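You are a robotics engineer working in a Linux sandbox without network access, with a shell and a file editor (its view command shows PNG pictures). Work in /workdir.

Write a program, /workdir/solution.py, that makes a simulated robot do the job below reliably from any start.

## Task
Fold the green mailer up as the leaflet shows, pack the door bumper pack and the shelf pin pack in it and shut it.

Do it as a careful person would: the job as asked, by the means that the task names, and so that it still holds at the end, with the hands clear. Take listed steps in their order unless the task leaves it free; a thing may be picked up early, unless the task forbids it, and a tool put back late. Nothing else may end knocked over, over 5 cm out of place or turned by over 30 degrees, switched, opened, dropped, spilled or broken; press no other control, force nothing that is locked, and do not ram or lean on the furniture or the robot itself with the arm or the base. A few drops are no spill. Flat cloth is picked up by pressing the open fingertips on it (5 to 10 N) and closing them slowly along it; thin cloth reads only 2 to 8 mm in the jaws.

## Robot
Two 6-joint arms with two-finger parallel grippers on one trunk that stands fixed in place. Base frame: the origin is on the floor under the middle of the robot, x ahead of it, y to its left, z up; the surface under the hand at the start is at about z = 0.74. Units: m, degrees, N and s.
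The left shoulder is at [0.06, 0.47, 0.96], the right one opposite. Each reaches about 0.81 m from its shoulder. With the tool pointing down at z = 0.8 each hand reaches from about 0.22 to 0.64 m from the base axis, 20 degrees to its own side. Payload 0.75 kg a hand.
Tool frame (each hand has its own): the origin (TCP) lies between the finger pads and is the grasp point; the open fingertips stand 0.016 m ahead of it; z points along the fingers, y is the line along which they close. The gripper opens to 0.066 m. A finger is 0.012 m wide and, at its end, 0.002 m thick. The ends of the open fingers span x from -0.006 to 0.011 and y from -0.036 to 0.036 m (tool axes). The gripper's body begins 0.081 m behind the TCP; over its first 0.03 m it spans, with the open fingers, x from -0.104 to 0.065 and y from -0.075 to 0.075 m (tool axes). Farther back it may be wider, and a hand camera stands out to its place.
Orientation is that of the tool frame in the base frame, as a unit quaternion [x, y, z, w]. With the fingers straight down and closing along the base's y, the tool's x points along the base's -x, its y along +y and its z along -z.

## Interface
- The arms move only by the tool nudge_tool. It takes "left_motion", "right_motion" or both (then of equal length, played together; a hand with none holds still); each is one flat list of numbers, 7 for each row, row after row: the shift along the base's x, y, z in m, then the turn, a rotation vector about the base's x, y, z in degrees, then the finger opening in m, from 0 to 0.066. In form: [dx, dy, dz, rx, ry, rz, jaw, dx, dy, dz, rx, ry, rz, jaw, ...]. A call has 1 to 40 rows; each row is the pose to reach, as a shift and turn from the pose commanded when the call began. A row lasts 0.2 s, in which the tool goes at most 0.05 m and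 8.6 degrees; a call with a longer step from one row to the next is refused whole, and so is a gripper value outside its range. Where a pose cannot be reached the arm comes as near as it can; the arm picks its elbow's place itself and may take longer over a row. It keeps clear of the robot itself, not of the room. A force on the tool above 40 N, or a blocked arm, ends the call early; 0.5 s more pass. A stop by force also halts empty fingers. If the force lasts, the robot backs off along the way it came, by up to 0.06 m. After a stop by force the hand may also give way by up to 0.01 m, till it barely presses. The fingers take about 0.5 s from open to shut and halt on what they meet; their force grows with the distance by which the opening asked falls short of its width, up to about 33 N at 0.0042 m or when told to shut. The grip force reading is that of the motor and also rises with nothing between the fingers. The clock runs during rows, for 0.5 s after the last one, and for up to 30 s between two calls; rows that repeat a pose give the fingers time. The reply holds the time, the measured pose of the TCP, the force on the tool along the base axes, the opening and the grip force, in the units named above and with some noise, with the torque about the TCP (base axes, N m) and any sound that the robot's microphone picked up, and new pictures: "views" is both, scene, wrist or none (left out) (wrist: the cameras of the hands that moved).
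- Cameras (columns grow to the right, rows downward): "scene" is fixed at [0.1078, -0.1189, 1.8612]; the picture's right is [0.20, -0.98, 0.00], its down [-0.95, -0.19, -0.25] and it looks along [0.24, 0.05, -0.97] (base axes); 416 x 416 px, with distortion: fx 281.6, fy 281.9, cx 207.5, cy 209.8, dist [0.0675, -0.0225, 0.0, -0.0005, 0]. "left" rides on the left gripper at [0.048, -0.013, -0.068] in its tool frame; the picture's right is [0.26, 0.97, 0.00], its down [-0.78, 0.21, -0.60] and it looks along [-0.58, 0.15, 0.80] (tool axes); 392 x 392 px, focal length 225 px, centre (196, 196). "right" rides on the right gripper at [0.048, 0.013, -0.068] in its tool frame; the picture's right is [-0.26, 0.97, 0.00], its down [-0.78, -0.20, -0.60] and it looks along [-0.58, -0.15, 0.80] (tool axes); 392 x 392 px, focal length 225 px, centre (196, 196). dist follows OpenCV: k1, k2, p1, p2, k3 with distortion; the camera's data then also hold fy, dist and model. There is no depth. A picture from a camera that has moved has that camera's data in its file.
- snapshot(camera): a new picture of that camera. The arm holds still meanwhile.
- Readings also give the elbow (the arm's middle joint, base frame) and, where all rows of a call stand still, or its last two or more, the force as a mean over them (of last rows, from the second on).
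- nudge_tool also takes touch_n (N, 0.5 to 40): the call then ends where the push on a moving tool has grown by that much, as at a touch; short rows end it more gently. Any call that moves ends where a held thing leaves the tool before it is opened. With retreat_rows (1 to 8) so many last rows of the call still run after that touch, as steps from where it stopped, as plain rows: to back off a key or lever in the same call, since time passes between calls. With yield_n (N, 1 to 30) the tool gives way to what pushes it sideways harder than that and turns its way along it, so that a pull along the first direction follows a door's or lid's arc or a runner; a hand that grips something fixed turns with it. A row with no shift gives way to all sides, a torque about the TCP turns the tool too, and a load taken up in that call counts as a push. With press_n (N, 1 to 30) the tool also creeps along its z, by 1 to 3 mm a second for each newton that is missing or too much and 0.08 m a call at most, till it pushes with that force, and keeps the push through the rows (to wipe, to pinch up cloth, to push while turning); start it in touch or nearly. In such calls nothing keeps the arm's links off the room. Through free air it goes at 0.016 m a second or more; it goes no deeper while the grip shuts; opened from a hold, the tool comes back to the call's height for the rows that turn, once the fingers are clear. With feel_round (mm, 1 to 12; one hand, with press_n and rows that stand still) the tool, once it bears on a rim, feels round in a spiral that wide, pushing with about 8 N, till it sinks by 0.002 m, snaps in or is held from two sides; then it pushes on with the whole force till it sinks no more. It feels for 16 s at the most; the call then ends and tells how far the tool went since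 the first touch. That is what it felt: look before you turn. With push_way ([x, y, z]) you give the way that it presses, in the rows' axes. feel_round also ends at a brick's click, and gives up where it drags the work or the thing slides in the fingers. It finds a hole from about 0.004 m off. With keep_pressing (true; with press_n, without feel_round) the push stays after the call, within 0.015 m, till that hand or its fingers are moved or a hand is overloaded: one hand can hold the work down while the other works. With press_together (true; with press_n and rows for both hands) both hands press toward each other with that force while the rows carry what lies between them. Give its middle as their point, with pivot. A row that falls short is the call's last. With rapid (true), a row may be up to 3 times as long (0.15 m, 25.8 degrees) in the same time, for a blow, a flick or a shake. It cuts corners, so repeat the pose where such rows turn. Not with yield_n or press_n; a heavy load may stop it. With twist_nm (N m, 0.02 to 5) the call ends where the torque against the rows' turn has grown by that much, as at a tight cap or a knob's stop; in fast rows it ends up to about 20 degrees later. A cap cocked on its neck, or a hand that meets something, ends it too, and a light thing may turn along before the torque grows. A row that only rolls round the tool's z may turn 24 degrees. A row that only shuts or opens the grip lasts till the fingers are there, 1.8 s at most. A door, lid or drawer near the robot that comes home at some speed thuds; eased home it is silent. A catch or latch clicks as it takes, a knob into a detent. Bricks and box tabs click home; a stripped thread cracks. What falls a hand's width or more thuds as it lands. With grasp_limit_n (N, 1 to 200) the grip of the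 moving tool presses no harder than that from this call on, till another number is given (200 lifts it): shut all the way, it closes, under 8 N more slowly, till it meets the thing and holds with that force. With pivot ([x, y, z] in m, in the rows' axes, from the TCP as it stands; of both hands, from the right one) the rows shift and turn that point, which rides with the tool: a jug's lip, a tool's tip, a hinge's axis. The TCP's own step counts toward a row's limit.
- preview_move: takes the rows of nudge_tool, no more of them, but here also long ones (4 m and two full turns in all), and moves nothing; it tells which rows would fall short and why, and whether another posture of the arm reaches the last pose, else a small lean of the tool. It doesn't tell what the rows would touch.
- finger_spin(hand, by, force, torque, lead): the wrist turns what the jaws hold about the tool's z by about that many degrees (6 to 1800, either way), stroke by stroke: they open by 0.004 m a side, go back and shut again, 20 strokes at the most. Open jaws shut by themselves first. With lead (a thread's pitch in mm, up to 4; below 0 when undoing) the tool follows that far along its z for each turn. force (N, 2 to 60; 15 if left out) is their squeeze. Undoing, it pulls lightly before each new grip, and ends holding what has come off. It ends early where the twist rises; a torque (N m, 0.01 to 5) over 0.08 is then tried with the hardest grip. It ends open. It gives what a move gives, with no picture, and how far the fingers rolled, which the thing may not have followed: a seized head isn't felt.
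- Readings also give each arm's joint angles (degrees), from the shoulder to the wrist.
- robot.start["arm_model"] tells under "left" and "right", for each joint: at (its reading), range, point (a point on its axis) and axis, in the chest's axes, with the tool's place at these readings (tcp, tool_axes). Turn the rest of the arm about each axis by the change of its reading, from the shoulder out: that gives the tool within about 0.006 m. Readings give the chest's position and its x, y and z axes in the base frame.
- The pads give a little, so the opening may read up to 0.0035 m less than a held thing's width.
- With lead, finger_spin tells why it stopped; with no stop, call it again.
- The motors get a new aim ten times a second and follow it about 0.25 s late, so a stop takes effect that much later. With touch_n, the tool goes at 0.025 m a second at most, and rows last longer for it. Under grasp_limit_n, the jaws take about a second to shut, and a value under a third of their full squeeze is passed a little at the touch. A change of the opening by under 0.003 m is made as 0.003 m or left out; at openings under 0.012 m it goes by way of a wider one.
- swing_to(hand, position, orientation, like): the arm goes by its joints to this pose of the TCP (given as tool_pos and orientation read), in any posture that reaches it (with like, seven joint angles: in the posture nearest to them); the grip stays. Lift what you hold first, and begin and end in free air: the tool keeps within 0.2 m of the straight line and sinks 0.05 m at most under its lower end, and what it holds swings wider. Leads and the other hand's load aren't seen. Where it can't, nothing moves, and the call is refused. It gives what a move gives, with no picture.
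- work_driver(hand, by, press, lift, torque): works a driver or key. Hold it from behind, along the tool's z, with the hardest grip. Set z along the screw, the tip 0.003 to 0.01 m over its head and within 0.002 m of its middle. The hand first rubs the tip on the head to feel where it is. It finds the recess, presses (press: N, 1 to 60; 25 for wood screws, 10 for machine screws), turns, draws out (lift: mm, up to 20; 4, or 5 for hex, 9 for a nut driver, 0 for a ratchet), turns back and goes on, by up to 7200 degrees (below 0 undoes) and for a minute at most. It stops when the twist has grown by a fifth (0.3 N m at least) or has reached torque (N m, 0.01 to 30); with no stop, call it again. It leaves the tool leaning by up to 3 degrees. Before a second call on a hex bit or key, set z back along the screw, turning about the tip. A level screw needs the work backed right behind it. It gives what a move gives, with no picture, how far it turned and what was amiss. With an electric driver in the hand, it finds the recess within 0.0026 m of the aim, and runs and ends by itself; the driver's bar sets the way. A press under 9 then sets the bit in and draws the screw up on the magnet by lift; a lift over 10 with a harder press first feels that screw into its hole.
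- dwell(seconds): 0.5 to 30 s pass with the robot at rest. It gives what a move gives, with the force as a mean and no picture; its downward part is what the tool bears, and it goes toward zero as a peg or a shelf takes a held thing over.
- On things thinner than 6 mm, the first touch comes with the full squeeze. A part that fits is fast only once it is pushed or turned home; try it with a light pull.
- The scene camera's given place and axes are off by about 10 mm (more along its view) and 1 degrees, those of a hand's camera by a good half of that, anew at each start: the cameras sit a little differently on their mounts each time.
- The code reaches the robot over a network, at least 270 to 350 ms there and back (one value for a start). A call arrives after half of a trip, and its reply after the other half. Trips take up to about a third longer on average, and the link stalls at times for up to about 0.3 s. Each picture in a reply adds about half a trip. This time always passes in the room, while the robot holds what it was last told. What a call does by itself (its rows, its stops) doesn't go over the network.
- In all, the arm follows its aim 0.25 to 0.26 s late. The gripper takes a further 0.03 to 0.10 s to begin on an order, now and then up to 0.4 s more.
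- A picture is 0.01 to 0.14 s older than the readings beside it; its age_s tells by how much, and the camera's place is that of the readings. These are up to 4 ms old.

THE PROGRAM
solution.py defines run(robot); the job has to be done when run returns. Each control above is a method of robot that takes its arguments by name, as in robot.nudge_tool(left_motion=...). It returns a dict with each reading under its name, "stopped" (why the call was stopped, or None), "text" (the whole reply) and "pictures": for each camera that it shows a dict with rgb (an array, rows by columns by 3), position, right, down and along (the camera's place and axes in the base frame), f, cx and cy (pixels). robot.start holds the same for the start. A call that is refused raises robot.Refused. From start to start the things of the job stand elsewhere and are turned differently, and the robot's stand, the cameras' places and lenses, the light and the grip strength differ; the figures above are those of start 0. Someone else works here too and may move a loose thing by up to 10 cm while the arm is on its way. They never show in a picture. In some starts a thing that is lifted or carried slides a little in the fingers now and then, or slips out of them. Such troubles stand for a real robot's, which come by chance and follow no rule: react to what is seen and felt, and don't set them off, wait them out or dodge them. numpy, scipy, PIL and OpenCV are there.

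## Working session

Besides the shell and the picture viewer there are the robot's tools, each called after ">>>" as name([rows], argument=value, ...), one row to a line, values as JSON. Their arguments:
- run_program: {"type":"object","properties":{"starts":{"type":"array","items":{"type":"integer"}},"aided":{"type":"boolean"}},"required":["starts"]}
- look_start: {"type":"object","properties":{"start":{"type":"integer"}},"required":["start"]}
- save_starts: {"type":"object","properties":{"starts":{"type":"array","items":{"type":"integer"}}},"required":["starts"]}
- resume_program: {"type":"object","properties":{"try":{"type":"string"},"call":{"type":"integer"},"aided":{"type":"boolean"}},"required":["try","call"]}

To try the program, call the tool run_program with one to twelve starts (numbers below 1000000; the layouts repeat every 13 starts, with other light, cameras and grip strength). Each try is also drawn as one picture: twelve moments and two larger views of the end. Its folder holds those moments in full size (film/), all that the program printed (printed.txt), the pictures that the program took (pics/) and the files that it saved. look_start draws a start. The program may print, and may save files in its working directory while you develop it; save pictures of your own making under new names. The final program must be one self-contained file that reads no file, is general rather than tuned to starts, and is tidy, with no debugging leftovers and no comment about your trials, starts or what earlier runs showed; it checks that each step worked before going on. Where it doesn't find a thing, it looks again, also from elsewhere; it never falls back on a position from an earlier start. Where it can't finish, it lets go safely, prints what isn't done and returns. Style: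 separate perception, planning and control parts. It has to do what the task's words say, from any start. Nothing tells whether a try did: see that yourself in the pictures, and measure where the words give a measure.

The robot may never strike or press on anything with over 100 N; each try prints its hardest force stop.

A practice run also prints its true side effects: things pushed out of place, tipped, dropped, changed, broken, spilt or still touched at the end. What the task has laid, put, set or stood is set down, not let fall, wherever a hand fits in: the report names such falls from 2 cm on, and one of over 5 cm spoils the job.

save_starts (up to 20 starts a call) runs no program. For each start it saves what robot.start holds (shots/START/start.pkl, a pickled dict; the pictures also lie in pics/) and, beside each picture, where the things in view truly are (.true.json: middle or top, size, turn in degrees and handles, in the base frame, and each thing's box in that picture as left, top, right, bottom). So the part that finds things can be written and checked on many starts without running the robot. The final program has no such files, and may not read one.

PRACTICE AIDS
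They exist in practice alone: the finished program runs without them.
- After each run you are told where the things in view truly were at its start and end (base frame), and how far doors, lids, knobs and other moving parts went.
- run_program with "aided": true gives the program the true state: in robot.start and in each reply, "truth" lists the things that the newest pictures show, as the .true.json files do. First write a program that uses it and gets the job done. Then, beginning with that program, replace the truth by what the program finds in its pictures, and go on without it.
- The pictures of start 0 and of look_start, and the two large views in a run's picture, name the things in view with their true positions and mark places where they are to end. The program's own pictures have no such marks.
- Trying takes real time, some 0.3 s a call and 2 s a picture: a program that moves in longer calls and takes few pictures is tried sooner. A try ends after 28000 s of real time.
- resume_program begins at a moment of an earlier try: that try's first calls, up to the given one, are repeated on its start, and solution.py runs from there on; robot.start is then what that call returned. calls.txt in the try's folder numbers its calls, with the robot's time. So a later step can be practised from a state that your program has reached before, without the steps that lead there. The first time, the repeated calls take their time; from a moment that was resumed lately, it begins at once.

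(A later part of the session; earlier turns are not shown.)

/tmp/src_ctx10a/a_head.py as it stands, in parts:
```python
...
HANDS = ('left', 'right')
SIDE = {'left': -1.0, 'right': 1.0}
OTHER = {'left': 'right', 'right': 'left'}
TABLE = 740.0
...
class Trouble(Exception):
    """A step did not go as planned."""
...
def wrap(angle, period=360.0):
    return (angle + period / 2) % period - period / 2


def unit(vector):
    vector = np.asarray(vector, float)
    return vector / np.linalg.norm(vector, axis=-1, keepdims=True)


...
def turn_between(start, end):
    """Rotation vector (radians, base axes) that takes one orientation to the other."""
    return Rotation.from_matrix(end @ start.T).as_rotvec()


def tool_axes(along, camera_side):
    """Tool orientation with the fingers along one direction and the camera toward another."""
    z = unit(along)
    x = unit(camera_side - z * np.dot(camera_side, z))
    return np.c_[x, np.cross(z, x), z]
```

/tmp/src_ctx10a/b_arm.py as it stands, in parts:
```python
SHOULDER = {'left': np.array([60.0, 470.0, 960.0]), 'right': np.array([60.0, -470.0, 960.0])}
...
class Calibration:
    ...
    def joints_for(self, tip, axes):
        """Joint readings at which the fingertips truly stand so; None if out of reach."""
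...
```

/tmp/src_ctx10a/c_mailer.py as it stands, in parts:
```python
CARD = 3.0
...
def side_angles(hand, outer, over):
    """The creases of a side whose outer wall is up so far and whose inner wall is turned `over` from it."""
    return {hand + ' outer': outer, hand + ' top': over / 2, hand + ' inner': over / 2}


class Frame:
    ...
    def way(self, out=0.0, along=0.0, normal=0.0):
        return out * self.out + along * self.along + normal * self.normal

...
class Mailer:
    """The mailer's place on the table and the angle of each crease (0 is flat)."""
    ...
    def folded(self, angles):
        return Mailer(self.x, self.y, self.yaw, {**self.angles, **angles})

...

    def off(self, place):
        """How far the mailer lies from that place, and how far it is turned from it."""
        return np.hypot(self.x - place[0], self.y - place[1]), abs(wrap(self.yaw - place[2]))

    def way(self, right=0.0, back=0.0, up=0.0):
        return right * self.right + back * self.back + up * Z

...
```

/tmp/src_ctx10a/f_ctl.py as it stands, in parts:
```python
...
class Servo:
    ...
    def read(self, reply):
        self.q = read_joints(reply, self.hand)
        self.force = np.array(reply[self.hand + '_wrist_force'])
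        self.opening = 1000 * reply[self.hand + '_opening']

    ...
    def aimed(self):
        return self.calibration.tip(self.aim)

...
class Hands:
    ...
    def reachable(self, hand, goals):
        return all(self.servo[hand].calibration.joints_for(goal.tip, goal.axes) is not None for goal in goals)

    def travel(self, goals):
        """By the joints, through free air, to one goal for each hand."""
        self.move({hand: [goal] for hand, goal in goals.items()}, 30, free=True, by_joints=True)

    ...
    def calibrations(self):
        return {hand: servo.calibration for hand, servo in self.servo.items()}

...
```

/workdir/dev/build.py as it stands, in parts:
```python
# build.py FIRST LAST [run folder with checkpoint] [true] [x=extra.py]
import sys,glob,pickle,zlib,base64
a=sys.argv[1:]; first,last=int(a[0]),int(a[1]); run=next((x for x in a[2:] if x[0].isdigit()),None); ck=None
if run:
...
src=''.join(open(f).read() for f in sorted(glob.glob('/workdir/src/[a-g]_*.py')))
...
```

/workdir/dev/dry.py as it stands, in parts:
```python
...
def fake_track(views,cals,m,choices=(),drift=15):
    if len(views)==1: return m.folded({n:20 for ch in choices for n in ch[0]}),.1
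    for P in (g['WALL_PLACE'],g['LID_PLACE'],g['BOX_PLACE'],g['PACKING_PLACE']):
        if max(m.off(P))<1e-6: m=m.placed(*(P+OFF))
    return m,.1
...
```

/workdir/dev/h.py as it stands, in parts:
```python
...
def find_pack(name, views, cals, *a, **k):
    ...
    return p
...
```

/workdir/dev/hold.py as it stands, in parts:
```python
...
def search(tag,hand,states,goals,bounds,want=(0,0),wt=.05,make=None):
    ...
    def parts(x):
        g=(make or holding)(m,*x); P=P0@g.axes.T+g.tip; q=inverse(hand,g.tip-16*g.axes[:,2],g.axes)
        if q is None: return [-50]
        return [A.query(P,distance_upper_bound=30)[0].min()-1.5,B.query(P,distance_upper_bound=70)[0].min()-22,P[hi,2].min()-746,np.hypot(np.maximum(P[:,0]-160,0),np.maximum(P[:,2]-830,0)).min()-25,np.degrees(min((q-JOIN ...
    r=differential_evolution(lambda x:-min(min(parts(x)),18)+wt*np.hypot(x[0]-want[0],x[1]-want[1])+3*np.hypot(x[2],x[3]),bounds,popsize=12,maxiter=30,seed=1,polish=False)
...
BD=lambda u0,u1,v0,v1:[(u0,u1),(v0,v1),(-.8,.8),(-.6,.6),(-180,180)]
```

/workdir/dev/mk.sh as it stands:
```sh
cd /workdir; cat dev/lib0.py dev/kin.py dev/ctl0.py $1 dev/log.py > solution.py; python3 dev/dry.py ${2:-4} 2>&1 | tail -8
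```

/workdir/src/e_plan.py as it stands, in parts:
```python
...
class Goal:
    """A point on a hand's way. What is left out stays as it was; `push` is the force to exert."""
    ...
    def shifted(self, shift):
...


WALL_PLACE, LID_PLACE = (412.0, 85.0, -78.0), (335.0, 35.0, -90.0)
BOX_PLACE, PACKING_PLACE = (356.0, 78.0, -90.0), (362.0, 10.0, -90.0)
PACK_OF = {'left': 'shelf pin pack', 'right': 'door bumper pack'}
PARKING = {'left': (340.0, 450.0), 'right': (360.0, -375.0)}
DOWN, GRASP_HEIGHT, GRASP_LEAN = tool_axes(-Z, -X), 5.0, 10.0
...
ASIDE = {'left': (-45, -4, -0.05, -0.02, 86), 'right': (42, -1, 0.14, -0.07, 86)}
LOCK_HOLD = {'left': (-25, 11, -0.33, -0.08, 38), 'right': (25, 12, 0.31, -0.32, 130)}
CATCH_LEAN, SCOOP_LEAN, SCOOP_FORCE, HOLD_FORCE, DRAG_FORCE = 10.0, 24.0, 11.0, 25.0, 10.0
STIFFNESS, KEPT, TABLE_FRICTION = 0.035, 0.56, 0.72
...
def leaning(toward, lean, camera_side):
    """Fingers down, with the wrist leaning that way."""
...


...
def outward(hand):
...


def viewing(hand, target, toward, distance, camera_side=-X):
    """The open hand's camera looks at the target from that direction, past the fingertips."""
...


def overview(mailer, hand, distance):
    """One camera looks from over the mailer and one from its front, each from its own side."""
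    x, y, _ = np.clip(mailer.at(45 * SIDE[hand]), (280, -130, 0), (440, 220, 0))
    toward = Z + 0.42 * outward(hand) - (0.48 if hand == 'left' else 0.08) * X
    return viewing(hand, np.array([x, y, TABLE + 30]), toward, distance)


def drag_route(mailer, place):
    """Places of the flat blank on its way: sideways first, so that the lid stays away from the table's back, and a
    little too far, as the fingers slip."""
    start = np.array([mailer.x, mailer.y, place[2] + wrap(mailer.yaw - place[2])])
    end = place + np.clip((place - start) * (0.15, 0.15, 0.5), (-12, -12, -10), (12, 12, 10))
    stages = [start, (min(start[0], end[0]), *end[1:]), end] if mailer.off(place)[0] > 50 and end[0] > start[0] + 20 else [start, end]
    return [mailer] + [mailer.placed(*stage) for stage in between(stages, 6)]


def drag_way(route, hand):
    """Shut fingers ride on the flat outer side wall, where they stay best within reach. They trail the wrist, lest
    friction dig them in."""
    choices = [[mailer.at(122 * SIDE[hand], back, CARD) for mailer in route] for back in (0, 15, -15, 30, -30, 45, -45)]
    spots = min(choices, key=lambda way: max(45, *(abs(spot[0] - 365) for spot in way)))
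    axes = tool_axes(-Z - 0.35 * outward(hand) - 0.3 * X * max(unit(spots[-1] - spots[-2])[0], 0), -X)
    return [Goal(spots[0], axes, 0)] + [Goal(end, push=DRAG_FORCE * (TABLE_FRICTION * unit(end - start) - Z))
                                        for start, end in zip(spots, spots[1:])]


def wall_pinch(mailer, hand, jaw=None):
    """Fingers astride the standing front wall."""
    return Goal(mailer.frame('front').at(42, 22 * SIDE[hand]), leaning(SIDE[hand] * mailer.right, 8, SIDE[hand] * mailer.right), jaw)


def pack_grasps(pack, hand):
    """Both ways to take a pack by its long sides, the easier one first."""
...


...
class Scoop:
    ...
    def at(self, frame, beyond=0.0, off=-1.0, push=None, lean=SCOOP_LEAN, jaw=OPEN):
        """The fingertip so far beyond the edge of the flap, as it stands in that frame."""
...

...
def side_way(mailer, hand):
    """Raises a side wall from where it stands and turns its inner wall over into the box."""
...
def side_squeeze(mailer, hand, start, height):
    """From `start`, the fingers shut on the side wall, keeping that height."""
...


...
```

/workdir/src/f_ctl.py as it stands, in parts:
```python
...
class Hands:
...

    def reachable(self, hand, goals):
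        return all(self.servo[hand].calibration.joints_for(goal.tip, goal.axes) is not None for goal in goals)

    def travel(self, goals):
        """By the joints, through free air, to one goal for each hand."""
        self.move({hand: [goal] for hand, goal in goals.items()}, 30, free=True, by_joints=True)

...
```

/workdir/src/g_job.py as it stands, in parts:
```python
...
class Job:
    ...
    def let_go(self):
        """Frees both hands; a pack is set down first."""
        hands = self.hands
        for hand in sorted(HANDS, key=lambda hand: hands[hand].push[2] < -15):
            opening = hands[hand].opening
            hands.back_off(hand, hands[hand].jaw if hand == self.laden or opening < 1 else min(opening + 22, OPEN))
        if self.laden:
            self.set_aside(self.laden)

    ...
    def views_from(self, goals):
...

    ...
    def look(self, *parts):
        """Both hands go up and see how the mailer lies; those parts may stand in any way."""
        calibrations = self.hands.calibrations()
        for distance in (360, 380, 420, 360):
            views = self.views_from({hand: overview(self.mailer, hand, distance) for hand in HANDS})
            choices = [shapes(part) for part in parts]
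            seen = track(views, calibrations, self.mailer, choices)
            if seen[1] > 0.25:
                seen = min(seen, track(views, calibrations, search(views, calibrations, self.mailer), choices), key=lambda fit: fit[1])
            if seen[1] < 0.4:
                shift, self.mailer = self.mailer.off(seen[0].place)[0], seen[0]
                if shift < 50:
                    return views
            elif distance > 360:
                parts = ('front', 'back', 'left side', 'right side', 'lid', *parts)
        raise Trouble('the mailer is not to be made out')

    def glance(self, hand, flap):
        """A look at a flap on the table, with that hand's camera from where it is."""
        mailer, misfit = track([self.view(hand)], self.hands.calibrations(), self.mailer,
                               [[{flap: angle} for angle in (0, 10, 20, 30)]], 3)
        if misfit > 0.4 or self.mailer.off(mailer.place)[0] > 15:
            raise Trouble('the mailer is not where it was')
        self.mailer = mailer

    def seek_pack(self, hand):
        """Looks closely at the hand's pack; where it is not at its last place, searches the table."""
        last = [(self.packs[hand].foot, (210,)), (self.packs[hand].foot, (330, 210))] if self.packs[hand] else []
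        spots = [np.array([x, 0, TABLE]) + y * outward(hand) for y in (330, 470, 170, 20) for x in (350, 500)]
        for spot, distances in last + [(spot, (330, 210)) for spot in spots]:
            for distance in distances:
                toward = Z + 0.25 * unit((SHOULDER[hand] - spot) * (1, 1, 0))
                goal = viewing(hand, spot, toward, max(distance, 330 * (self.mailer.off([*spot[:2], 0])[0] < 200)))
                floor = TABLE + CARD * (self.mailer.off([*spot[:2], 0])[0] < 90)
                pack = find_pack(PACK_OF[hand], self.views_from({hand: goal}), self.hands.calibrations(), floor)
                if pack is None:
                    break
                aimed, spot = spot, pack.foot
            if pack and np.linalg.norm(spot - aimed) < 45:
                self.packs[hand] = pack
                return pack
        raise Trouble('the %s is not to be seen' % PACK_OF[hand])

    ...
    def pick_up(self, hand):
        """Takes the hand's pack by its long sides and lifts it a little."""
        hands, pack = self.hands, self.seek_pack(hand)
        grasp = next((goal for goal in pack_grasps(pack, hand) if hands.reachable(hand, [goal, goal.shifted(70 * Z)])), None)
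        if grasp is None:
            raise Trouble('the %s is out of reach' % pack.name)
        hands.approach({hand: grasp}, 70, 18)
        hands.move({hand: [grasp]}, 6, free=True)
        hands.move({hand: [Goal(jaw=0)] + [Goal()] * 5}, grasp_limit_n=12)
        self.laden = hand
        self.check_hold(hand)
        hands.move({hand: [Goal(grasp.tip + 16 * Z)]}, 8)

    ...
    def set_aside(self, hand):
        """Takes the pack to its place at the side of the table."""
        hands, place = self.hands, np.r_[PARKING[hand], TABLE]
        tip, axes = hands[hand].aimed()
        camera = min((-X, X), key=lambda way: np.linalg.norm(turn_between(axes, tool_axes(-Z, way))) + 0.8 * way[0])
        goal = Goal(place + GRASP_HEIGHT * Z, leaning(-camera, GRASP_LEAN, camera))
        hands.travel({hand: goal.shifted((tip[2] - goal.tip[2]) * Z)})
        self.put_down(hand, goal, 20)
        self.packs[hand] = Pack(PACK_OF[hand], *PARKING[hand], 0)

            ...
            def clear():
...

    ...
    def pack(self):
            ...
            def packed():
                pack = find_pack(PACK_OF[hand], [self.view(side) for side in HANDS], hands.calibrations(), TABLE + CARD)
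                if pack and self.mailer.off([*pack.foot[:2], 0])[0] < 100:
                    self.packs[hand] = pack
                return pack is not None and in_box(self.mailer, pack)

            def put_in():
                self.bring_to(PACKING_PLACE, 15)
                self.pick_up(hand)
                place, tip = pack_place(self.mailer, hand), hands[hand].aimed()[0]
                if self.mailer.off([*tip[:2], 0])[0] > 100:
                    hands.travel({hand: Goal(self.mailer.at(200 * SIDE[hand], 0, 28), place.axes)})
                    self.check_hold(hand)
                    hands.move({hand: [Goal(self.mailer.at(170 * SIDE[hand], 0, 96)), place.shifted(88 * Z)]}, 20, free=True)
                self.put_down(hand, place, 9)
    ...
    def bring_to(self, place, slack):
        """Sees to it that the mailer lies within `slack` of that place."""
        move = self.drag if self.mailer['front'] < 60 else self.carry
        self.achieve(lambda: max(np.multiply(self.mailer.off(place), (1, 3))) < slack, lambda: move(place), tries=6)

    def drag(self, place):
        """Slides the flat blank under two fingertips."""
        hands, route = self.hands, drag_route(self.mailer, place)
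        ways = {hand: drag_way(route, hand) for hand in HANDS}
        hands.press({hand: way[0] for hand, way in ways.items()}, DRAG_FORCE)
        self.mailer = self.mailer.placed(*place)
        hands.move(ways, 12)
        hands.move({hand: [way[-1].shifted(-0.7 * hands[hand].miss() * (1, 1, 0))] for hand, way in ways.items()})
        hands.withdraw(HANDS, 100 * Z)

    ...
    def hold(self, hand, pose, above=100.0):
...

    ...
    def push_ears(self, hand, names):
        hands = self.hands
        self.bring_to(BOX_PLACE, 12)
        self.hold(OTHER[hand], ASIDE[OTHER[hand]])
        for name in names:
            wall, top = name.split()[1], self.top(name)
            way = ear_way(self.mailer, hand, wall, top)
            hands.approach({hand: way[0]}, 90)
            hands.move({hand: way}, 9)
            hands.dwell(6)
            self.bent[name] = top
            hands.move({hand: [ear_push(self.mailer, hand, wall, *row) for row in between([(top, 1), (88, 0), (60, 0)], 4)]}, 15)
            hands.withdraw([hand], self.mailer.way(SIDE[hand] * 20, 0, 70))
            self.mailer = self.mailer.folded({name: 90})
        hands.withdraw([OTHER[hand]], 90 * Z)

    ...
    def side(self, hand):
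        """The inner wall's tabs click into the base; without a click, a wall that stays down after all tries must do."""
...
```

```bash
cd /workdir && python3 - <<'E'
s=open('src/e_plan.py').read()
s=s.replace("(362.0, 10.0, -90.0)","(351.0, -8.0, -85.0)")
s=s.replace("(-25, 11, -0.33, -0.08, 38)","(-25, 11, -0.33, -0.1, 48)")
old=s[s.index("def overview"):s.index("def drag_route")]
new='''def overviews(mailer, hand, distance):
    """One camera looks from over the mailer and one from its front, each from its own side; the best poses first."""
    x, y, _ = np.clip(mailer.at(45 * SIDE[hand]), (280, -130, 0), (440, 220, 0))
    return [viewing(hand, np.array([x, y, TABLE + 30]), Z + more * (0.42 * outward(hand) - (0.48 if hand == 'left' else 0.08) * X), distance)
            for more in (1, 1.3, 1.7, 2.2)]


def close_ups(hand, spot, distance):
    """Poses that look at a spot on the table from above, or else more from the shoulder's side."""
    return [viewing(hand, spot, Z + lean * unit((SHOULDER[hand] - spot) * (1, 1, 0)), distance) for lean in (0.25, 0, 0.5, 0.8, 1.2, -0.3)]


'''
s=s.replace(old,new)
open('src/e_plan.py','w').write(s)
s=open('src/f_ctl.py').read()
old=s[s.index("    def reachable"):s.index("    def travel")]
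new='''    def reachable(self, hand, goals, above=0.0):
        """The first of the goals that the hand reaches, also from so far above."""
        for goal in goals:
            if all(self.servo[hand].calibration.joints_for(goal.tip + height * Z, goal.axes) is not None for height in (0, above)):
                return goal
        raise Trouble('the %s hand cannot reach %s' % (hand, np.round(goals[0].tip)))

'''
s=s.replace(old,new)
open('src/f_ctl.py','w').write(s)
s=open('src/g_job.py').read()
s=s.replace("{hand: overview(self.mailer, hand, distance) for hand in HANDS}","{hand: self.hands.reachable(hand, overviews(self.mailer, hand, distance)) for hand in HANDS}")
s=s.replace("""                toward = Z + 0.25 * unit((SHOULDER[hand] - spot) * (1, 1, 0))
                goal = viewing(hand, spot, toward, max(distance, 330 * (self.mailer.off([*spot[:2], 0])[0] < 200)))
                floor = TABLE + CARD * (self.mailer.off([*spot[:2], 0])[0] < 90)
                pack = find_pack(PACK_OF[hand], self.views_from({hand: goal}), self.hands.calibrations(), floor)
""","""                away = self.mailer.away(spot)
                goal = self.hands.reachable(hand, close_ups(hand, spot, max(distance, 330 * (away < 200))))
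                pack = find_pack(PACK_OF[hand], self.views_from({hand: goal}), self.hands.calibrations(), TABLE + CARD * (away < 90))
""")
s=s.replace("""        hands, pack = self.hands, self.seek_pack(hand)
        grasp = next((goal for goal in pack_grasps(pack, hand) if hands.reachable(hand, [goal, goal.shifted(70 * Z)])), None)
        if grasp is None:
            raise Trouble('the %s is out of reach' % pack.name)
""","""        hands = self.hands
        grasp = hands.reachable(hand, pack_grasps(self.seek_pack(hand), hand), 70)
""")
s=s.replace("""        hands, place = self.hands, np.r_[PARKING[hand], TABLE]
        tip, axes = hands[hand].aimed()
        camera = min((-X, X), key=lambda way: np.linalg.norm(turn_between(axes, tool_axes(-Z, way))) + 0.8 * way[0])
        goal = Goal(place + GRASP_HEIGHT * Z, leaning(-camera, GRASP_LEAN, camera))
        hands.travel({hand: goal.shifted((tip[2] - goal.tip[2]) * Z)})
""","""        hands, goal = self.hands, Goal(np.r_[PARKING[hand], TABLE + GRASP_HEIGHT], leaning(X, GRASP_LEAN, -X))
        hands.travel({hand: goal.shifted((hands[hand].aimed()[0] - goal.tip) * Z)})
""")
s=s.replace("self.mailer.off([*pack.foot[:2], 0])[0]","self.mailer.away(pack.foot)").replace("self.mailer.off([*tip[:2], 0])[0]","self.mailer.away(tip)")
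open('src/g_job.py','w').write(s)
s=open('src/c_mailer.py').read()
s=s.replace('''    def off(self, place):
        """How far the mailer lies from that place, and how far it is turned from it."""
        return np.hypot(self.x - place[0], self.y - place[1]), abs(wrap(self.yaw - place[2]))
''','''    def away(self, point):
        return np.hypot(self.x - point[0], self.y - point[1])

    def off(self, place):
        """How far the mailer is from lying at that place; a degree of turn counts as 3 mm."""
        return max(self.away(place), 3 * abs(wrap(self.yaw - place[2])))
''')
open('src/c_mailer.py','w').write(s)
s=open('src/g_job.py').read()
s=s.replace("self.mailer.off(seen[0].place)[0]","self.mailer.away(seen[0].place)").replace("self.mailer.off(mailer.place)[0]","self.mailer.away(mailer.place)").replace("max(np.multiply(self.mailer.off(place), (1, 3))) < slack","self.mailer.off(place) < slack")
open('src/g_job.py','w').write(s)
s=open('src/e_plan.py').read()
s=s.replace("mailer.off(place)[0]","mailer.away(place)")
open('src/e_plan.py','w').write(s)
s=open('dev/dry.py').read()
s=s.replace("max(m.off(P))","m.off(P)")
open('dev/dry.py','w').write(s)
E
grep -n "\.off(" src/*.py dev/h.py; python3 dev/build.py 0 12; run() { echo "$1"; python3 dev/dry.py $1 q=1; }; (for a in "1 off=6,6,3" "12 off=6,-6,-3" "2 off=-6,6,-3" ; do run "$a"; done > /tmp/a.txt &  for a in "5 off=-6,-6,3" "9 off=9,0,-3" "8 off=-9,0,3" ; do run "$a"; done > /tmp/b.txt; wait); cat /tmp/a.txt /tmp/b.txt
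```

```text
src/g_job.py:186:        self.achieve(lambda: self.mailer.off(place) < slack, lambda: move(place), tries=6)
1 off=6,6,3
   15 park_packs>pick_up  :: l/roll 19
Backing off, as the right hand cannot reach [470. -21. 743.]
   78 back_wall>raise_back>take_wing>scoop>hold  :: r/elbowHI 5
   125 ears>push_ears  :: l/PLATE 24
   135 ears>push_ears  :: r/HULL 9
   136 ears>push_ears  :: r/HULL 0 r/LEAFLET 18
Backing off, as the left hand cannot reach [372. 110. 843.]
Backing off, as the left hand cannot reach [372. 110. 843.]
Backing off, as the left hand cannot reach [372. 110. 843.]
Backing off, as the left hand cannot reach [372. 110. 843.]
1721, in run < 1494, in outer_walls < 1185, in achieve Trouble: it did not work in 4 tries
dry 189 calls 677 s
12 off=6,-6,-3
   26 park_packs>pick_up  :: r/HULL 4
   39 place_blank>bring_to>drag  :: r/HULL -14 r/LEAFLET 22
   128 ears>push_ears  :: r/HULL 9 r/LEAFLET 16 r/elbow5 17
   134 ears>push_ears  :: r/PLATE 24
Backing off, as the left hand cannot reach [374.  96. 843.]
Backing off, as the left hand cannot reach [374.  96. 843.]
Backing off, as the left hand cannot reach [374.  96. 843.]
Backing off, as the left hand cannot reach [374.  96. 843.]
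1721, in run < 1494, in outer_walls < 1185, in achieve Trouble: it did not work in 4 tries
dry 181 calls 652 s
2 off=-6,6,-3
   13 park_packs>pick_up>seek_pack>views_from  :: r/HULL -17
Backing off, as the right hand cannot reach [416.  41. 843.]
Backing off, as the right hand cannot reach [416.  41. 843.]
Backing off, as the right hand cannot reach [416.  41. 843.]
Backing off, as the right hand cannot reach [416.  41. 843.]
Backing off, as the right hand cannot reach [416.  41. 843.]
Backing off, as the right hand cannot reach [416.  41. 843.]
1721, in run < 1367, in place_blank < 1341, in bring_to < 1185, in achieve Trouble: it did not work in 6 tries
dry 66 calls 177 s
5 off=-6,-6,3
   26 park_packs>pick_up>seek_pack>views_from  :: r/HULL -33
   113 ears>push_ears  :: l/PLATE 15
   126 ears>push_ears  :: r/HULL 5
Backing off, as the left hand cannot reach [360.  98. 843.]
Backing off, as the left hand cannot reach [360.  98. 843.]
Backing off, as the left hand cannot reach [360.  98. 843.]
Backing off, as the left hand cannot reach [360.  98. 843.]
1721, in run < 1494, in outer_walls < 1185, in achieve Trouble: it did not work in 4 tries
dry 179 calls 658 s
9 off=9,0,-3
   25 park_packs>pick_up>seek_pack>views_from  :: r/HULL -124
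   28 park_packs>pick_up  :: r/HULL -191 r/elbowHI 6
Backing off, as the right hand cannot reach [456. -22. 743.]
   61 front_wall>raise_front  :: r/elbowHI 7
   137 ears>push_ears  :: r/HULL 11 r/elbow5 17
Backing off, as the left hand cannot reach [377. 102. 843.]
Backing off, as the left hand cannot reach [377. 102. 843.]
Backing off, as the left hand cannot reach [377. 102. 843.]
Backing off, as the left hand cannot reach [377. 102. 843.]
1721, in run < 1494, in outer_walls < 1185, in achieve Trouble: it did not work in 4 tries
dry 190 calls 675 s
8 off=-9,0,3
Backing off, as the right hand cannot reach [445. -16. 743.]
   66 back_wall>raise_back>take_wing>scoop>hold  :: r/elbowHI 7
   109 ears>push_ears  :: l/PLATE 13
   122 ears>push_ears  :: r/HULL 12
Backing off, as the left hand cannot reach [357. 104. 843.]
Backing off, as the left hand cannot reach [357. 104. 843.]
Backing off, as the left hand cannot reach [357. 104. 843.]
Backing off, as the left hand cannot reach [357. 104. 843.]
1721, in run < 1494, in outer_walls < 1185, in achieve Trouble: it did not work in 4 tries
dry 175 calls 633 s
```

```bash
cd /workdir && python3 - <<'E'
s=open('src/e_plan.py').read()
s=s.replace("(356.0, 78.0, -90.0)","(361.0, 80.0, -91.0)")
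old=s[s.index("def drag_way"):s.index("def wall_pinch")]
new='''def drag_ways(route, hand):
    """Shut fingers ride on the flat side wall, best where they stay well within reach. They trail the wrist, lest
    friction dig them in."""
    ways = []
    for (out, trail), right in product(((0.35, 0.3), (0.4, 0.15), (0.45, 0)), (122, 150, 200)):
        choices = [[mailer.at(right * SIDE[hand], back, CARD) for mailer in route] for back in (0, 15, -15, 30, -30, 45, -45)]
        spots = min(choices, key=lambda way: max(45, *(abs(spot[0] - 365) for spot in way)))
        axes = tool_axes(-Z - out * outward(hand) - trail * X * max(unit(spots[-1] - spots[-2])[0], 0), -X)
        ways.append([Goal(spots[0], axes, 0)] + [Goal(end, axes, push=DRAG_FORCE * (TABLE_FRICTION * unit(end - start) - Z))
                                                 for start, end in zip(spots, spots[1:])])
    return ways


'''
s=s.replace(old,new)
open('src/e_plan.py','w').write(s)
s=open('src/f_ctl.py').read()
old=s[s.index("    def reachable"):s.index("    def travel")]
new='''    def reachable(self, hand, choices, above=0.0):
        """The first of the goals, or ways, that the hand reaches with some room to spare, also from so far above."""
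        for choice in choices:
            if all(self.servo[hand].calibration.joints_for(goal.tip + shift, goal.axes) is not None for goal in np.ravel(choice)
                   for shift in (above * Z, 12 * unit((goal.tip - SHOULDER[hand]) * (1, 1, 0)))):
                return choice
        raise Trouble('the %s hand cannot reach %s' % (hand, np.round(np.ravel(choices[0])[0].tip)))

'''
s=s.replace(old,new)
open('src/f_ctl.py','w').write(s)
s=open('src/g_job.py').read()
s=s.replace("{hand: drag_way(route, hand) for hand in HANDS}","{hand: hands.reachable(hand, drag_ways(route, hand), 100) for hand in HANDS}")
s=s.replace("self.bring_to(BOX_PLACE, 12)","self.bring_to(BOX_PLACE, 9)")
open('src/g_job.py','w').write(s)
s=open('dev/hold.py').read()
s=s.replace("(q[2]-.55),q[4]-.2))-4","(q[2]-.55),q[4]-.2,2.85-abs(q[5])))-4")
open('dev/hold.py','w').write(s)
E
cat > /tmp/t1.py <<'E'
exec(open('dev/hold.py').read())
E={'front':90,'back':87,'lid':-37,**{'%s %s ear'%(h,w):90 for h in HANDS for w in('front','back')}}
import sys
h='left'; o=OTHER[h]
m=Mailer(*BOX_PLACE,{**E,**side_angles(h,46,16),**side_angles(o,46,16)}); ms=[m,m.folded(side_angles(h,90,180)),m.folded(side_angles(o,87,130))]
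way=side_way(m,o); G=[way[0],way[10],way[14],way[24],way[-1],side_squeeze(m,o,way[-1],way[-1].tip[2])[4]]
b=BD(*sorted((SIDE[h]*15,SIDE[h]*55)),-10,35); b[4]=eval(sys.argv[1])
g=search('lock',h,ms,G,b,want=(SIDE[h]*25,10)); clear(m,h,g); clear(m,h,g.shifted(100*Z))
g=search('lock',h,ms,G,b,want=(SIDE[h]*25,10),wt=.2); clear(m,h,g); clear(m,h,g.shifted(100*Z))
E
(python3 /tmp/t1.py "-20,45" >/tmp/a.txt & python3 /tmp/t1.py "55,120"; wait); cat /tmp/a.txt
```

```text
lock left (-22, 8, -0.31, 0.55, 98) card/other/table/plate/joint/leaflet [ 0.4  0.8 33.7 99.   6.2 50. ]
 l r517  [  37   52   74   31   72 -153] fing+/back 3; carr+/back 6; carr+/lid 6; carr-/back 6; carr-/lid 6; rail/left back ear 6; cam/back 2; cam/lid 1; body/lid -1; body/left wing 3
 l r520  [  37   41   73   29   82 -147] 
lock left (-37, 4, -0.16, -0.29, 59) card/other/table/plate/joint/leaflet [ 8.2  8.4 45.7 48.2  7.9 50. ]
 l r404  [  52   33  108  -18   23 -144] 
 l r413  [  52   20  105  -11   38 -152] 
lock left (-22, 1, -0.35, -0.03, 35) card/other/table/plate/joint/leaflet [11.  10.9 42.5 96.3 10.6 50. ]
 l r421  [ 45  35 103  26  29 149] 
 l r429  [ 45  23 101  19  43 158] 
lock left (-21, 5, -0.35, -0.04, 35) card/other/table/plate/joint/leaflet [10.7 10.7 42.5 98.7 10.6 50. ]
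 l r423  [ 45  35 103  26  29 149] 
 l r431  [ 45  23 101  18  43 158] 
```

```bash
cd /workdir && sed -i 's/(-25, 11, -0.33, -0.1, 48)/(-21, 4, -0.35, -0.04, 34)/' src/e_plan.py; python3 dev/build.py 0 12; cat > dev/dd.sh <<'E'
# dd.sh "N off=.." ... : quiet dry runs, two at a time
cd /workdir; i=0; for a in "$@"; do i=$((i+1)); (echo "# $a"; python3 dev/dry.py $a q=1) > /tmp/dd_$i.txt 2>&1 & [ $((i%2)) = 0 ] && wait; done; wait; for k in $(seq $i); do grep -v 'HULL[^/]*$' /tmp/dd_$k.txt | uniq; done
E
sh dev/dd.sh "1 off=5,5,2.5" "12 off=5,-5,-2.5" "2 off=-5,5,-2.5" "5 off=-5,-5,2.5" "9 off=7,0,-2.5" "8 off=-7,0,2.5" 0 3 6 10 11 7
```

```text
# 1 off=5,5,2.5
   15 park_packs>pick_up  :: l/roll 19
   43 place_blank>bring_to>drag  :: r/elbowHI 5
   127 ears>push_ears  :: r/HULL 2 r/LEAFLET 21
   174 side>lock_side  :: HANDS 27
dry 296 calls 1193 s
# 12 off=5,-5,-2.5
   39 place_blank>bring_to>drag  :: r/HULL -14 r/LEAFLET 22
   127 ears>push_ears  :: r/HULL 9 r/LEAFLET 16 r/elbow5 16
   174 side>lock_side  :: HANDS 27
   286 shut>close_lid  :: l/elbowHI 5
dry 296 calls 1180 s
# 2 off=-5,5,-2.5
   27 place_blank>bring_to>drag  :: r/elbowHI 6
   115 ears>push_ears  :: r/elbow5 15
   119 ears>push_ears  :: r/PLATE 18
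   162 side>lock_side  :: HANDS 27
   282 shut>close_lid  :: l/elbow5 19
dry 286 calls 1155 s
# 5 off=-5,-5,2.5
   152 outer_walls>raise_side>scoop>hold  :: l/roll 18
   173 side>lock_side  :: HANDS 27 l/roll 19
   229 wings>bend_wing>hold  :: l/roll 18
   240 wings>bend_wing  :: r/HULL 11 l/roll 19
dry 295 calls 1186 s
# 9 off=7,0,-2.5
   41 place_blank>bring_to>drag  :: r/HULL -44 r/elbowHI 5
   128 ears>push_ears  :: r/HULL 11 r/elbow5 17
   175 side>lock_side  :: HANDS 27
   287 shut>close_lid  :: l/elbowHI 5
   293 shut>close_lid  :: l/elbow5 19
dry 297 calls 1192 s
# 8 off=-7,0,2.5
   29 place_blank>bring_to>drag  :: r/elbowHI 6
   101 ears>push_ears  :: l/PLATE 23
   139 outer_walls>raise_side>scoop>hold  :: l/roll 19
   160 side>lock_side  :: HANDS 27 l/roll 20
   216 wings>bend_wing>hold  :: l/roll 19
dry 282 calls 1149 s
# 0
   126 ears>push_ears  :: r/HULL 10 r/elbow5 18
   172 side>lock_side  :: HANDS 27
dry 294 calls 1172 s
# 3
   114 ears>push_ears  :: r/HULL 10 r/elbow5 18
   160 side>lock_side  :: HANDS 27
dry 282 calls 1150 s
# 6
   43 place_blank>bring_to>drag  :: r/elbowHI 6
   128 ears>push_ears  :: r/HULL 10 r/elbow5 18
   174 side>lock_side  :: HANDS 27
dry 296 calls 1194 s
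# 10
   41 place_blank>bring_to>drag  :: r/elbowHI 5
   126 ears>push_ears  :: r/HULL 10 r/elbow5 18
   172 side>lock_side  :: HANDS 27
dry 294 calls 1176 s
# 11
   41 place_blank>bring_to>drag  :: r/elbowHI 7
   126 ears>push_ears  :: r/HULL 10 r/elbow5 18
   172 side>lock_side  :: HANDS 27
dry 294 calls 1173 s
# 7
   5 survey>views_from  :: r/LEAFLET 19
   27 park_packs>pick_up  :: r/PLATE 23
   34 park_packs>set_aside>put_down  :: r/LEAFLET 22
   41 place_blank>bring_to>drag  :: r/elbowHI 5
   125 ears>push_ears  :: r/LEAFLET 19
   126 ears>push_ears  :: r/HULL 10 r/LEAFLET 16 r/elbow5 18
   172 side>lock_side  :: HANDS 27
   267 pack>pick_up  :: r/LEAFLET 22
dry 294 calls 1182 s
```

>>> run_program(starts=[20,15,25], aided=true)

```text
start 20: the program ran to its end; ended at 370 s after 153 calls; force stops 0; side effects: none; picture: runs/050_start20/film.png
truly, at the start (base frame, m): green mailer middle [0.292, 0.019, 0.741], turned -62.0 degrees; door bumper pack middle [0.235, -0.256, 0.749], turned -99.0 degrees; green mailer inside top [0.296, 0.021, 0.743], turned -62.0 degrees; shelf pin pack middle [0.267, 0.354, 0.749], turned -77.0 degrees; green mailer right front ear middle [0.269, -0.139, 0.741], turned to -0.0 degrees (shut 90.0, open 0.0); green mailer left outer wall middle [0.229, 0.138, 0.741], turned to 0.0 degrees (shut 90.0, open 0.0); green mailer right outer wall middle [0.355, -0.101, 0.741], turned to 0.0 degrees (shut 90.0, open 0.0); green mailer left wall top middle [0.213, 0.169, 0.741], turned to 0.0 degrees (shut 90.0, open 0.0); green mailer left back ear middle [0.316, 0.176, 0.741], turned to 0.0 degrees (shut 90.0, open 0.0); green mailer front wall middle [0.208, -0.026, 0.741], turned to 0.0 degrees (shut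 90.0, open 0.0); green mailer right wall top middle [0.371, -0.132, 0.741], turned to 0.0 degrees (shut 90.0, open 0.0); green mailer left inner wall middle [0.197, 0.199, 0.741], turned to 0.0 degrees (shut 90.0, open 0.0); green mailer right inner wall middle [0.387, -0.162, 0.741], turned to 0.0 degrees (shut 90.0, open 0.0); green mailer back wall middle [0.377, 0.063, 0.741], turned to -0.0 degrees (shut 90.0, open 0.0); green mailer right back ear middle [0.435, -0.051, 0.741], turned to 0.0 degrees (shut 90.0, open 0.0); green mailer left lid wing middle [0.407, 0.21, 0.741], turned to 0.0 degrees (shut 90.0, open 0.0)
truly, at the end (base frame, m): green mailer middle [0.292, 0.019, 0.741], turned -62.0 degrees; door bumper pack middle [0.238, -0.255, 0.749], turned -99.0 degrees; green mailer inside top [0.296, 0.021, 0.743], turned -62.0 degrees; shelf pin pack middle [0.345, 0.448, 0.749], turned 0.0 degrees; green mailer left wall top middle [0.213, 0.169, 0.741], turned to 0.0 degrees (shut 90.0, open 0.0); green mailer left inner wall middle [0.197, 0.199, 0.741], turned to 0.0 degrees (shut 90.0, open 0.0); green mailer left outer wall middle [0.229, 0.138, 0.741], turned to 0.0 degrees (shut 90.0, open 0.0); green mailer left front ear middle [0.149, 0.089, 0.741], turned to -0.0 degrees (shut 90.0, open 0.0); green mailer right outer wall middle [0.355, -0.101, 0.741], turned to 0.0 degrees (shut 90.0, open 0.0); green mailer right wall top middle [0.371, -0.132, 0.741], turned to 0.0 degrees (shut 90.0, open 0.0); green mailer right front ear middle [0.269, -0.139, 0.741], turned to -0.0 degrees (shut 90.0, open 0.0); green mailer right inner wall middle [0.387, -0.162, 0.741], turned to 0.0 degrees (shut 90.0, open 0.0); green mailer left back ear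 middle [0.316, 0.176, 0.741], turned to 0.0 degrees (shut 90.0, open 0.0); green mailer right back ear middle [0.435, -0.051, 0.741], turned to 0.0 degrees (shut 90.0, open 0.0); green mailer front wall middle [0.208, -0.026, 0.741], turned to 0.0 degrees (shut 90.0, open 0.0); green mailer back wall middle [0.377, 0.063, 0.741], turned to -0.0 degrees (shut 90.0, open 0.0)
truly, parts that move: green mailer right front ear turns from 90 (shut) to 0 (open) degrees: -0 at the start, -0 to -0 on the way, -0 at the end; green mailer left outer wall turns from 90 (shut) to 0 (open) degrees: 0 at the start, 0 to 0 on the way, 0 at the end; green mailer right outer wall turns from 90 (shut) to 0 (open) degrees: 0 at the start, 0 to 0 on the way, 0 at the end; green mailer left wall top turns from 90 (shut) to 0 (open) degrees: 0 at the start, 0 to 0 on the way, 0 at the end; green mailer left back ear turns from 90 (shut) to 0 (open) degrees: 0 at the start, 0 to 0 on the way, 0 at the end; green mailer front wall turns from 90 (shut) to 0 (open) degrees: 0 at the start, 0 to 0 on the way, 0 at the end; green mailer right wall top turns from 90 (shut) to 0 (open) degrees: 0 at the start, 0 to 0 on the way, 0 at the end; green mailer left inner wall turns from 90 (shut) to 0 (open) degrees: 0 at the start, 0 to 0 on the way, 0 at the end

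start 15: the program ran to its end; ended at 1375 s after 462 calls; force stops 2, the hardest at 40 N; side effects: none; picture: runs/050_start15/film.png
truly, at the start (base frame, m): green mailer middle [0.391, 0.169, 0.741], turned -59.0 degrees; door bumper pack middle [0.458, -0.232, 0.749], turned -157.0 degrees; green mailer inside top [0.394, 0.171, 0.743], turned -59.0 degrees; shelf pin pack middle [0.522, 0.496, 0.749], turned 164.0 degrees; green mailer left outer wall middle [0.321, 0.284, 0.741], turned to 0.0 degrees (shut 90.0, open 0.0); green mailer right front ear middle [0.378, 0.01, 0.741], turned to -0.0 degrees (shut 90.0, open 0.0); green mailer left wall top middle [0.302, 0.314, 0.741], turned to 0.0 degrees (shut 90.0, open 0.0); green mailer left inner wall middle [0.285, 0.343, 0.741], turned to 0.0 degrees (shut 90.0, open 0.0); green mailer left front ear middle [0.243, 0.229, 0.741], turned to -0.0 degrees (shut 90.0, open 0.0); green mailer left back ear middle [0.404, 0.328, 0.741], turned to 0.0 degrees (shut 90.0, open 0.0); green mailer front wall middle [0.31, 0.119, 0.741], turned to 0.0 degrees (shut 90.0, open 0.0); green mailer back wall middle [0.473, 0.219, 0.741], turned to -0.0 degrees (shut 90.0, open 0.0); green mailer right outer wall middle [0.461, 0.054, 0.741], turned to 0.0 degrees (shut 90.0, open 0.0); green mailer right wall top middle [0.48, 0.024, 0.741], turned to 0.0 degrees (shut 90.0, open 0.0); green mailer right inner wall middle [0.497, -0.005, 0.741], turned to 0.0 degrees (shut 90.0, open 0.0); green mailer left lid wing middle [0.493, 0.367, 0.741], turned to 0.0 degrees (shut 90.0, open 0.0)
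truly, at the end (base frame, m): green mailer middle [0.366, 0.088, 0.741], turned -90.0 degrees; door bumper pack middle [0.354, -0.375, 0.749], turned 180.0 degrees; green mailer inside top [0.37, 0.088, 0.743], turned -90.0 degrees; shelf pin pack middle [0.522, 0.496, 0.749], turned 164.0 degrees; green mailer right inner wall middle [0.366, -0.026, 0.815], turned to 36.9 degrees (shut 90.0, open 0.0); green mailer right lid wing middle [0.482, -0.028, 0.85], turned to 0.1 degrees (shut 90.0, open 0.0); green mailer left inner wall middle [0.367, 0.256, 0.818], turned to 13.0 degrees (shut 90.0, open 0.0); green mailer right wall top middle [0.365, -0.053, 0.794], turned to 56.0 degrees (shut 90.0, open 0.0); green mailer left wall top middle [0.367, 0.238, 0.789], turned to 2.0 degrees (shut 90.0, open 0.0); green mailer left front ear middle [0.331, 0.188, 0.772], turned to 91.2 degrees (shut 90.0, open 0.0); green mailer right back ear middle [0.405, -0.012, 0.775], turned to 90.1 degrees (shut 90.0, open 0.0); green mailer right outer wall middle [0.366, -0.034, 0.766], turned to 51.9 degrees (shut 90.0, open 0.0); green mailer left lid wing middle [0.481, 0.203, 0.852], turned to 7.9 degrees (shut 90.0, open 0.0); green mailer right front ear middle [0.33, -0.01, 0.772], turned to 92.1 degrees (shut 90.0, open 0.0); green mailer left outer wall middle [0.367, 0.214, 0.764], turned to 45.3 degrees (shut 90.0, open 0.0); green mailer lid middle [0.482, 0.088, 0.849], turned to -35.6 degrees (shut 90.0, open 0.0)
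truly, parts that move: green mailer left outer wall turns from 90 (shut) to 0 (open) degrees: 0 at the start, 0 to 90.6 on the way, 45.3 at the end; green mailer right front ear turns from 90 (shut) to 0 (open) degrees: -0 at the start, -55.7 to 158 on the way, 92.1 at the end; green mailer left wall top turns from 90 (shut) to 0 (open) degrees: 0 at the start, 0 to 8.5 on the way, 2 at the end; green mailer left inner wall turns from 90 (shut) to 0 (open) degrees: 0 at the start, 0 to 21.9 on the way, 13 at the end; green mailer left front ear turns from 90 (shut) to 0 (open) degrees: -0 at the start, -55.7 to 156.7 on the way, 91.2 at the end; green mailer left back ear turns from 90 (shut) to 0 (open) degrees: 0 at the start, -41 to 151.7 on the way, 89.2 at the end; green mailer front wall turns from 90 (shut) to 0 (open) degrees: 0 at the start, 0 to 154 on the way, 89.1 at the end; green mailer back wall turns from 90 (shut) to 0 (open) degrees: -0 at the start, -0 to 104.2 on the way, 83.1 at the end

start 25: the program ran to its end; ended at 1258 s after 425 calls; force stops 2, the hardest at 40 N; side effects: none; picture: runs/050_start25/film.png
truly, at the start (base frame, m): green mailer middle [0.407, -0.004, 0.741], turned -32.0 degrees; door bumper pack middle [0.409, -0.289, 0.749], turned 160.0 degrees; green mailer inside top [0.409, 0.0, 0.743], turned -32.0 degrees; shelf pin pack middle [0.523, 0.384, 0.749], turned -52.0 degrees; green mailer front wall middle [0.357, -0.085, 0.741], turned to 0.0 degrees (shut 90.0, open 0.0); green mailer right front ear middle [0.467, -0.152, 0.741], turned to -0.0 degrees (shut 90.0, open 0.0); green mailer left front ear middle [0.248, -0.016, 0.741], turned to -0.0 degrees (shut 90.0, open 0.0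); green mailer left lid wing middle [0.41, 0.219, 0.741], turned to 0.0 degrees (shut 90.0, open 0.0); green mailer left back ear middle [0.348, 0.144, 0.741], turned to 0.0 degrees (shut 90.0, open 0.0); green mailer right outer wall middle [0.522, -0.075, 0.741], turned to 0.0 degrees (shut 90.0, open 0.0); green mailer left outer wall middle [0.293, 0.067, 0.741], turned to 0.0 degrees (shut 90.0, open 0.0); green mailer right wall top middle [0.552, -0.093, 0.741], turned to 0.0 degrees (shut 90.0, open 0.0); green mailer left wall top middle [0.263, 0.086, 0.741], turned to 0.0 degrees (shut 90.0, open 0.0); green mailer lid middle [0.507, 0.157, 0.741], turned to 0.0 degrees (shut 90.0, open 0.0); green mailer back wall middle [0.458, 0.078, 0.741], turned to -0.0 degrees (shut 90.0, open 0.0); green mailer left inner wall middle [0.234, 0.104, 0.741], turned to 0.0 degrees (shut 90.0, open 0.0)
truly, at the end (base frame, m): green mailer middle [0.353, 0.145, 0.741], turned -88.0 degrees; door bumper pack middle [0.364, -0.374, 0.749], turned -179.0 degrees; green mailer inside top [0.357, 0.145, 0.743], turned -88.0 degrees; shelf pin pack middle [0.336, 0.453, 0.749], turned 0.0 degrees; green mailer left inner wall middle [0.348, 0.315, 0.816], turned to 13.0 degrees (shut 90.0, open 0.0); green mailer right inner wall middle [0.357, -0.014, 0.81], turned to 37.6 degrees (shut 90.0, open 0.0); green mailer right lid wing middle [0.478, 0.033, 0.848], turned to 0.2 degrees (shut 90.0, open 0.0); green mailer left wall top middle [0.349, 0.296, 0.788], turned to 1.5 degrees (shut 90.0, open 0.0); green mailer right wall top middle [0.357, -0.015, 0.776], turned to 27.4 degrees (shut 90.0, open 0.0); green mailer left front ear middle [0.314, 0.245, 0.773], turned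 to 87.4 degrees (shut 90.0, open 0.0); green mailer right back ear middle [0.398, 0.044, 0.777], turned to 84.9 degrees (shut 90.0, open 0.0); green mailer right front ear middle [0.319, 0.043, 0.773], turned to 87.9 degrees (shut 90.0, open 0.0); green mailer tuck flap middle [0.539, 0.15, 0.909], turned to -0.4 degrees (shut 90.0, open 0.0); green mailer left lid wing middle [0.47, 0.263, 0.85], turned to 8.9 degrees (shut 90.0, open 0.0); green mailer left outer wall middle [0.35, 0.271, 0.763], turned to 43.6 degrees (shut 90.0, open 0.0); green mailer lid middle [0.474, 0.148, 0.847], turned to -34.6 degrees (shut 90.0, open 0.0)
truly, parts that move: green mailer front wall turns from 90 (shut) to 0 (open) degrees: 0 at the start, 0 to 147.9 on the way, 88.2 at the end; green mailer right front ear turns from 90 (shut) to 0 (open) degrees: -0 at the start, -32.1 to 154.2 on the way, 87.9 at the end; green mailer left front ear turns from 90 (shut) to 0 (open) degrees: -0 at the start, -32.1 to 149.5 on the way, 87.4 at the end; green mailer left lid wing turns from 90 (shut) to 0 (open) degrees: 0 at the start, -0.8 to 44.8 on the way, 8.9 at the end; green mailer left back ear turns from 90 (shut) to 0 (open) degrees: 0 at the start, -42 to 151 on the way, 88.2 at the end; green mailer right outer wall turns from 90 (shut) to 0 (open) degrees: 0 at the start, 0 to 90 on the way, 30 at the end; green mailer left outer wall turns from 90 (shut) to 0 (open) degrees: 0 at the start, 0 to 90.6 on the way, 43.6 at the end; green mailer right wall top turns from 90 (shut) to 0 (open) degrees: 0 at the start, -0.2 to 94.8 on the way, 27.4 at the end
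```

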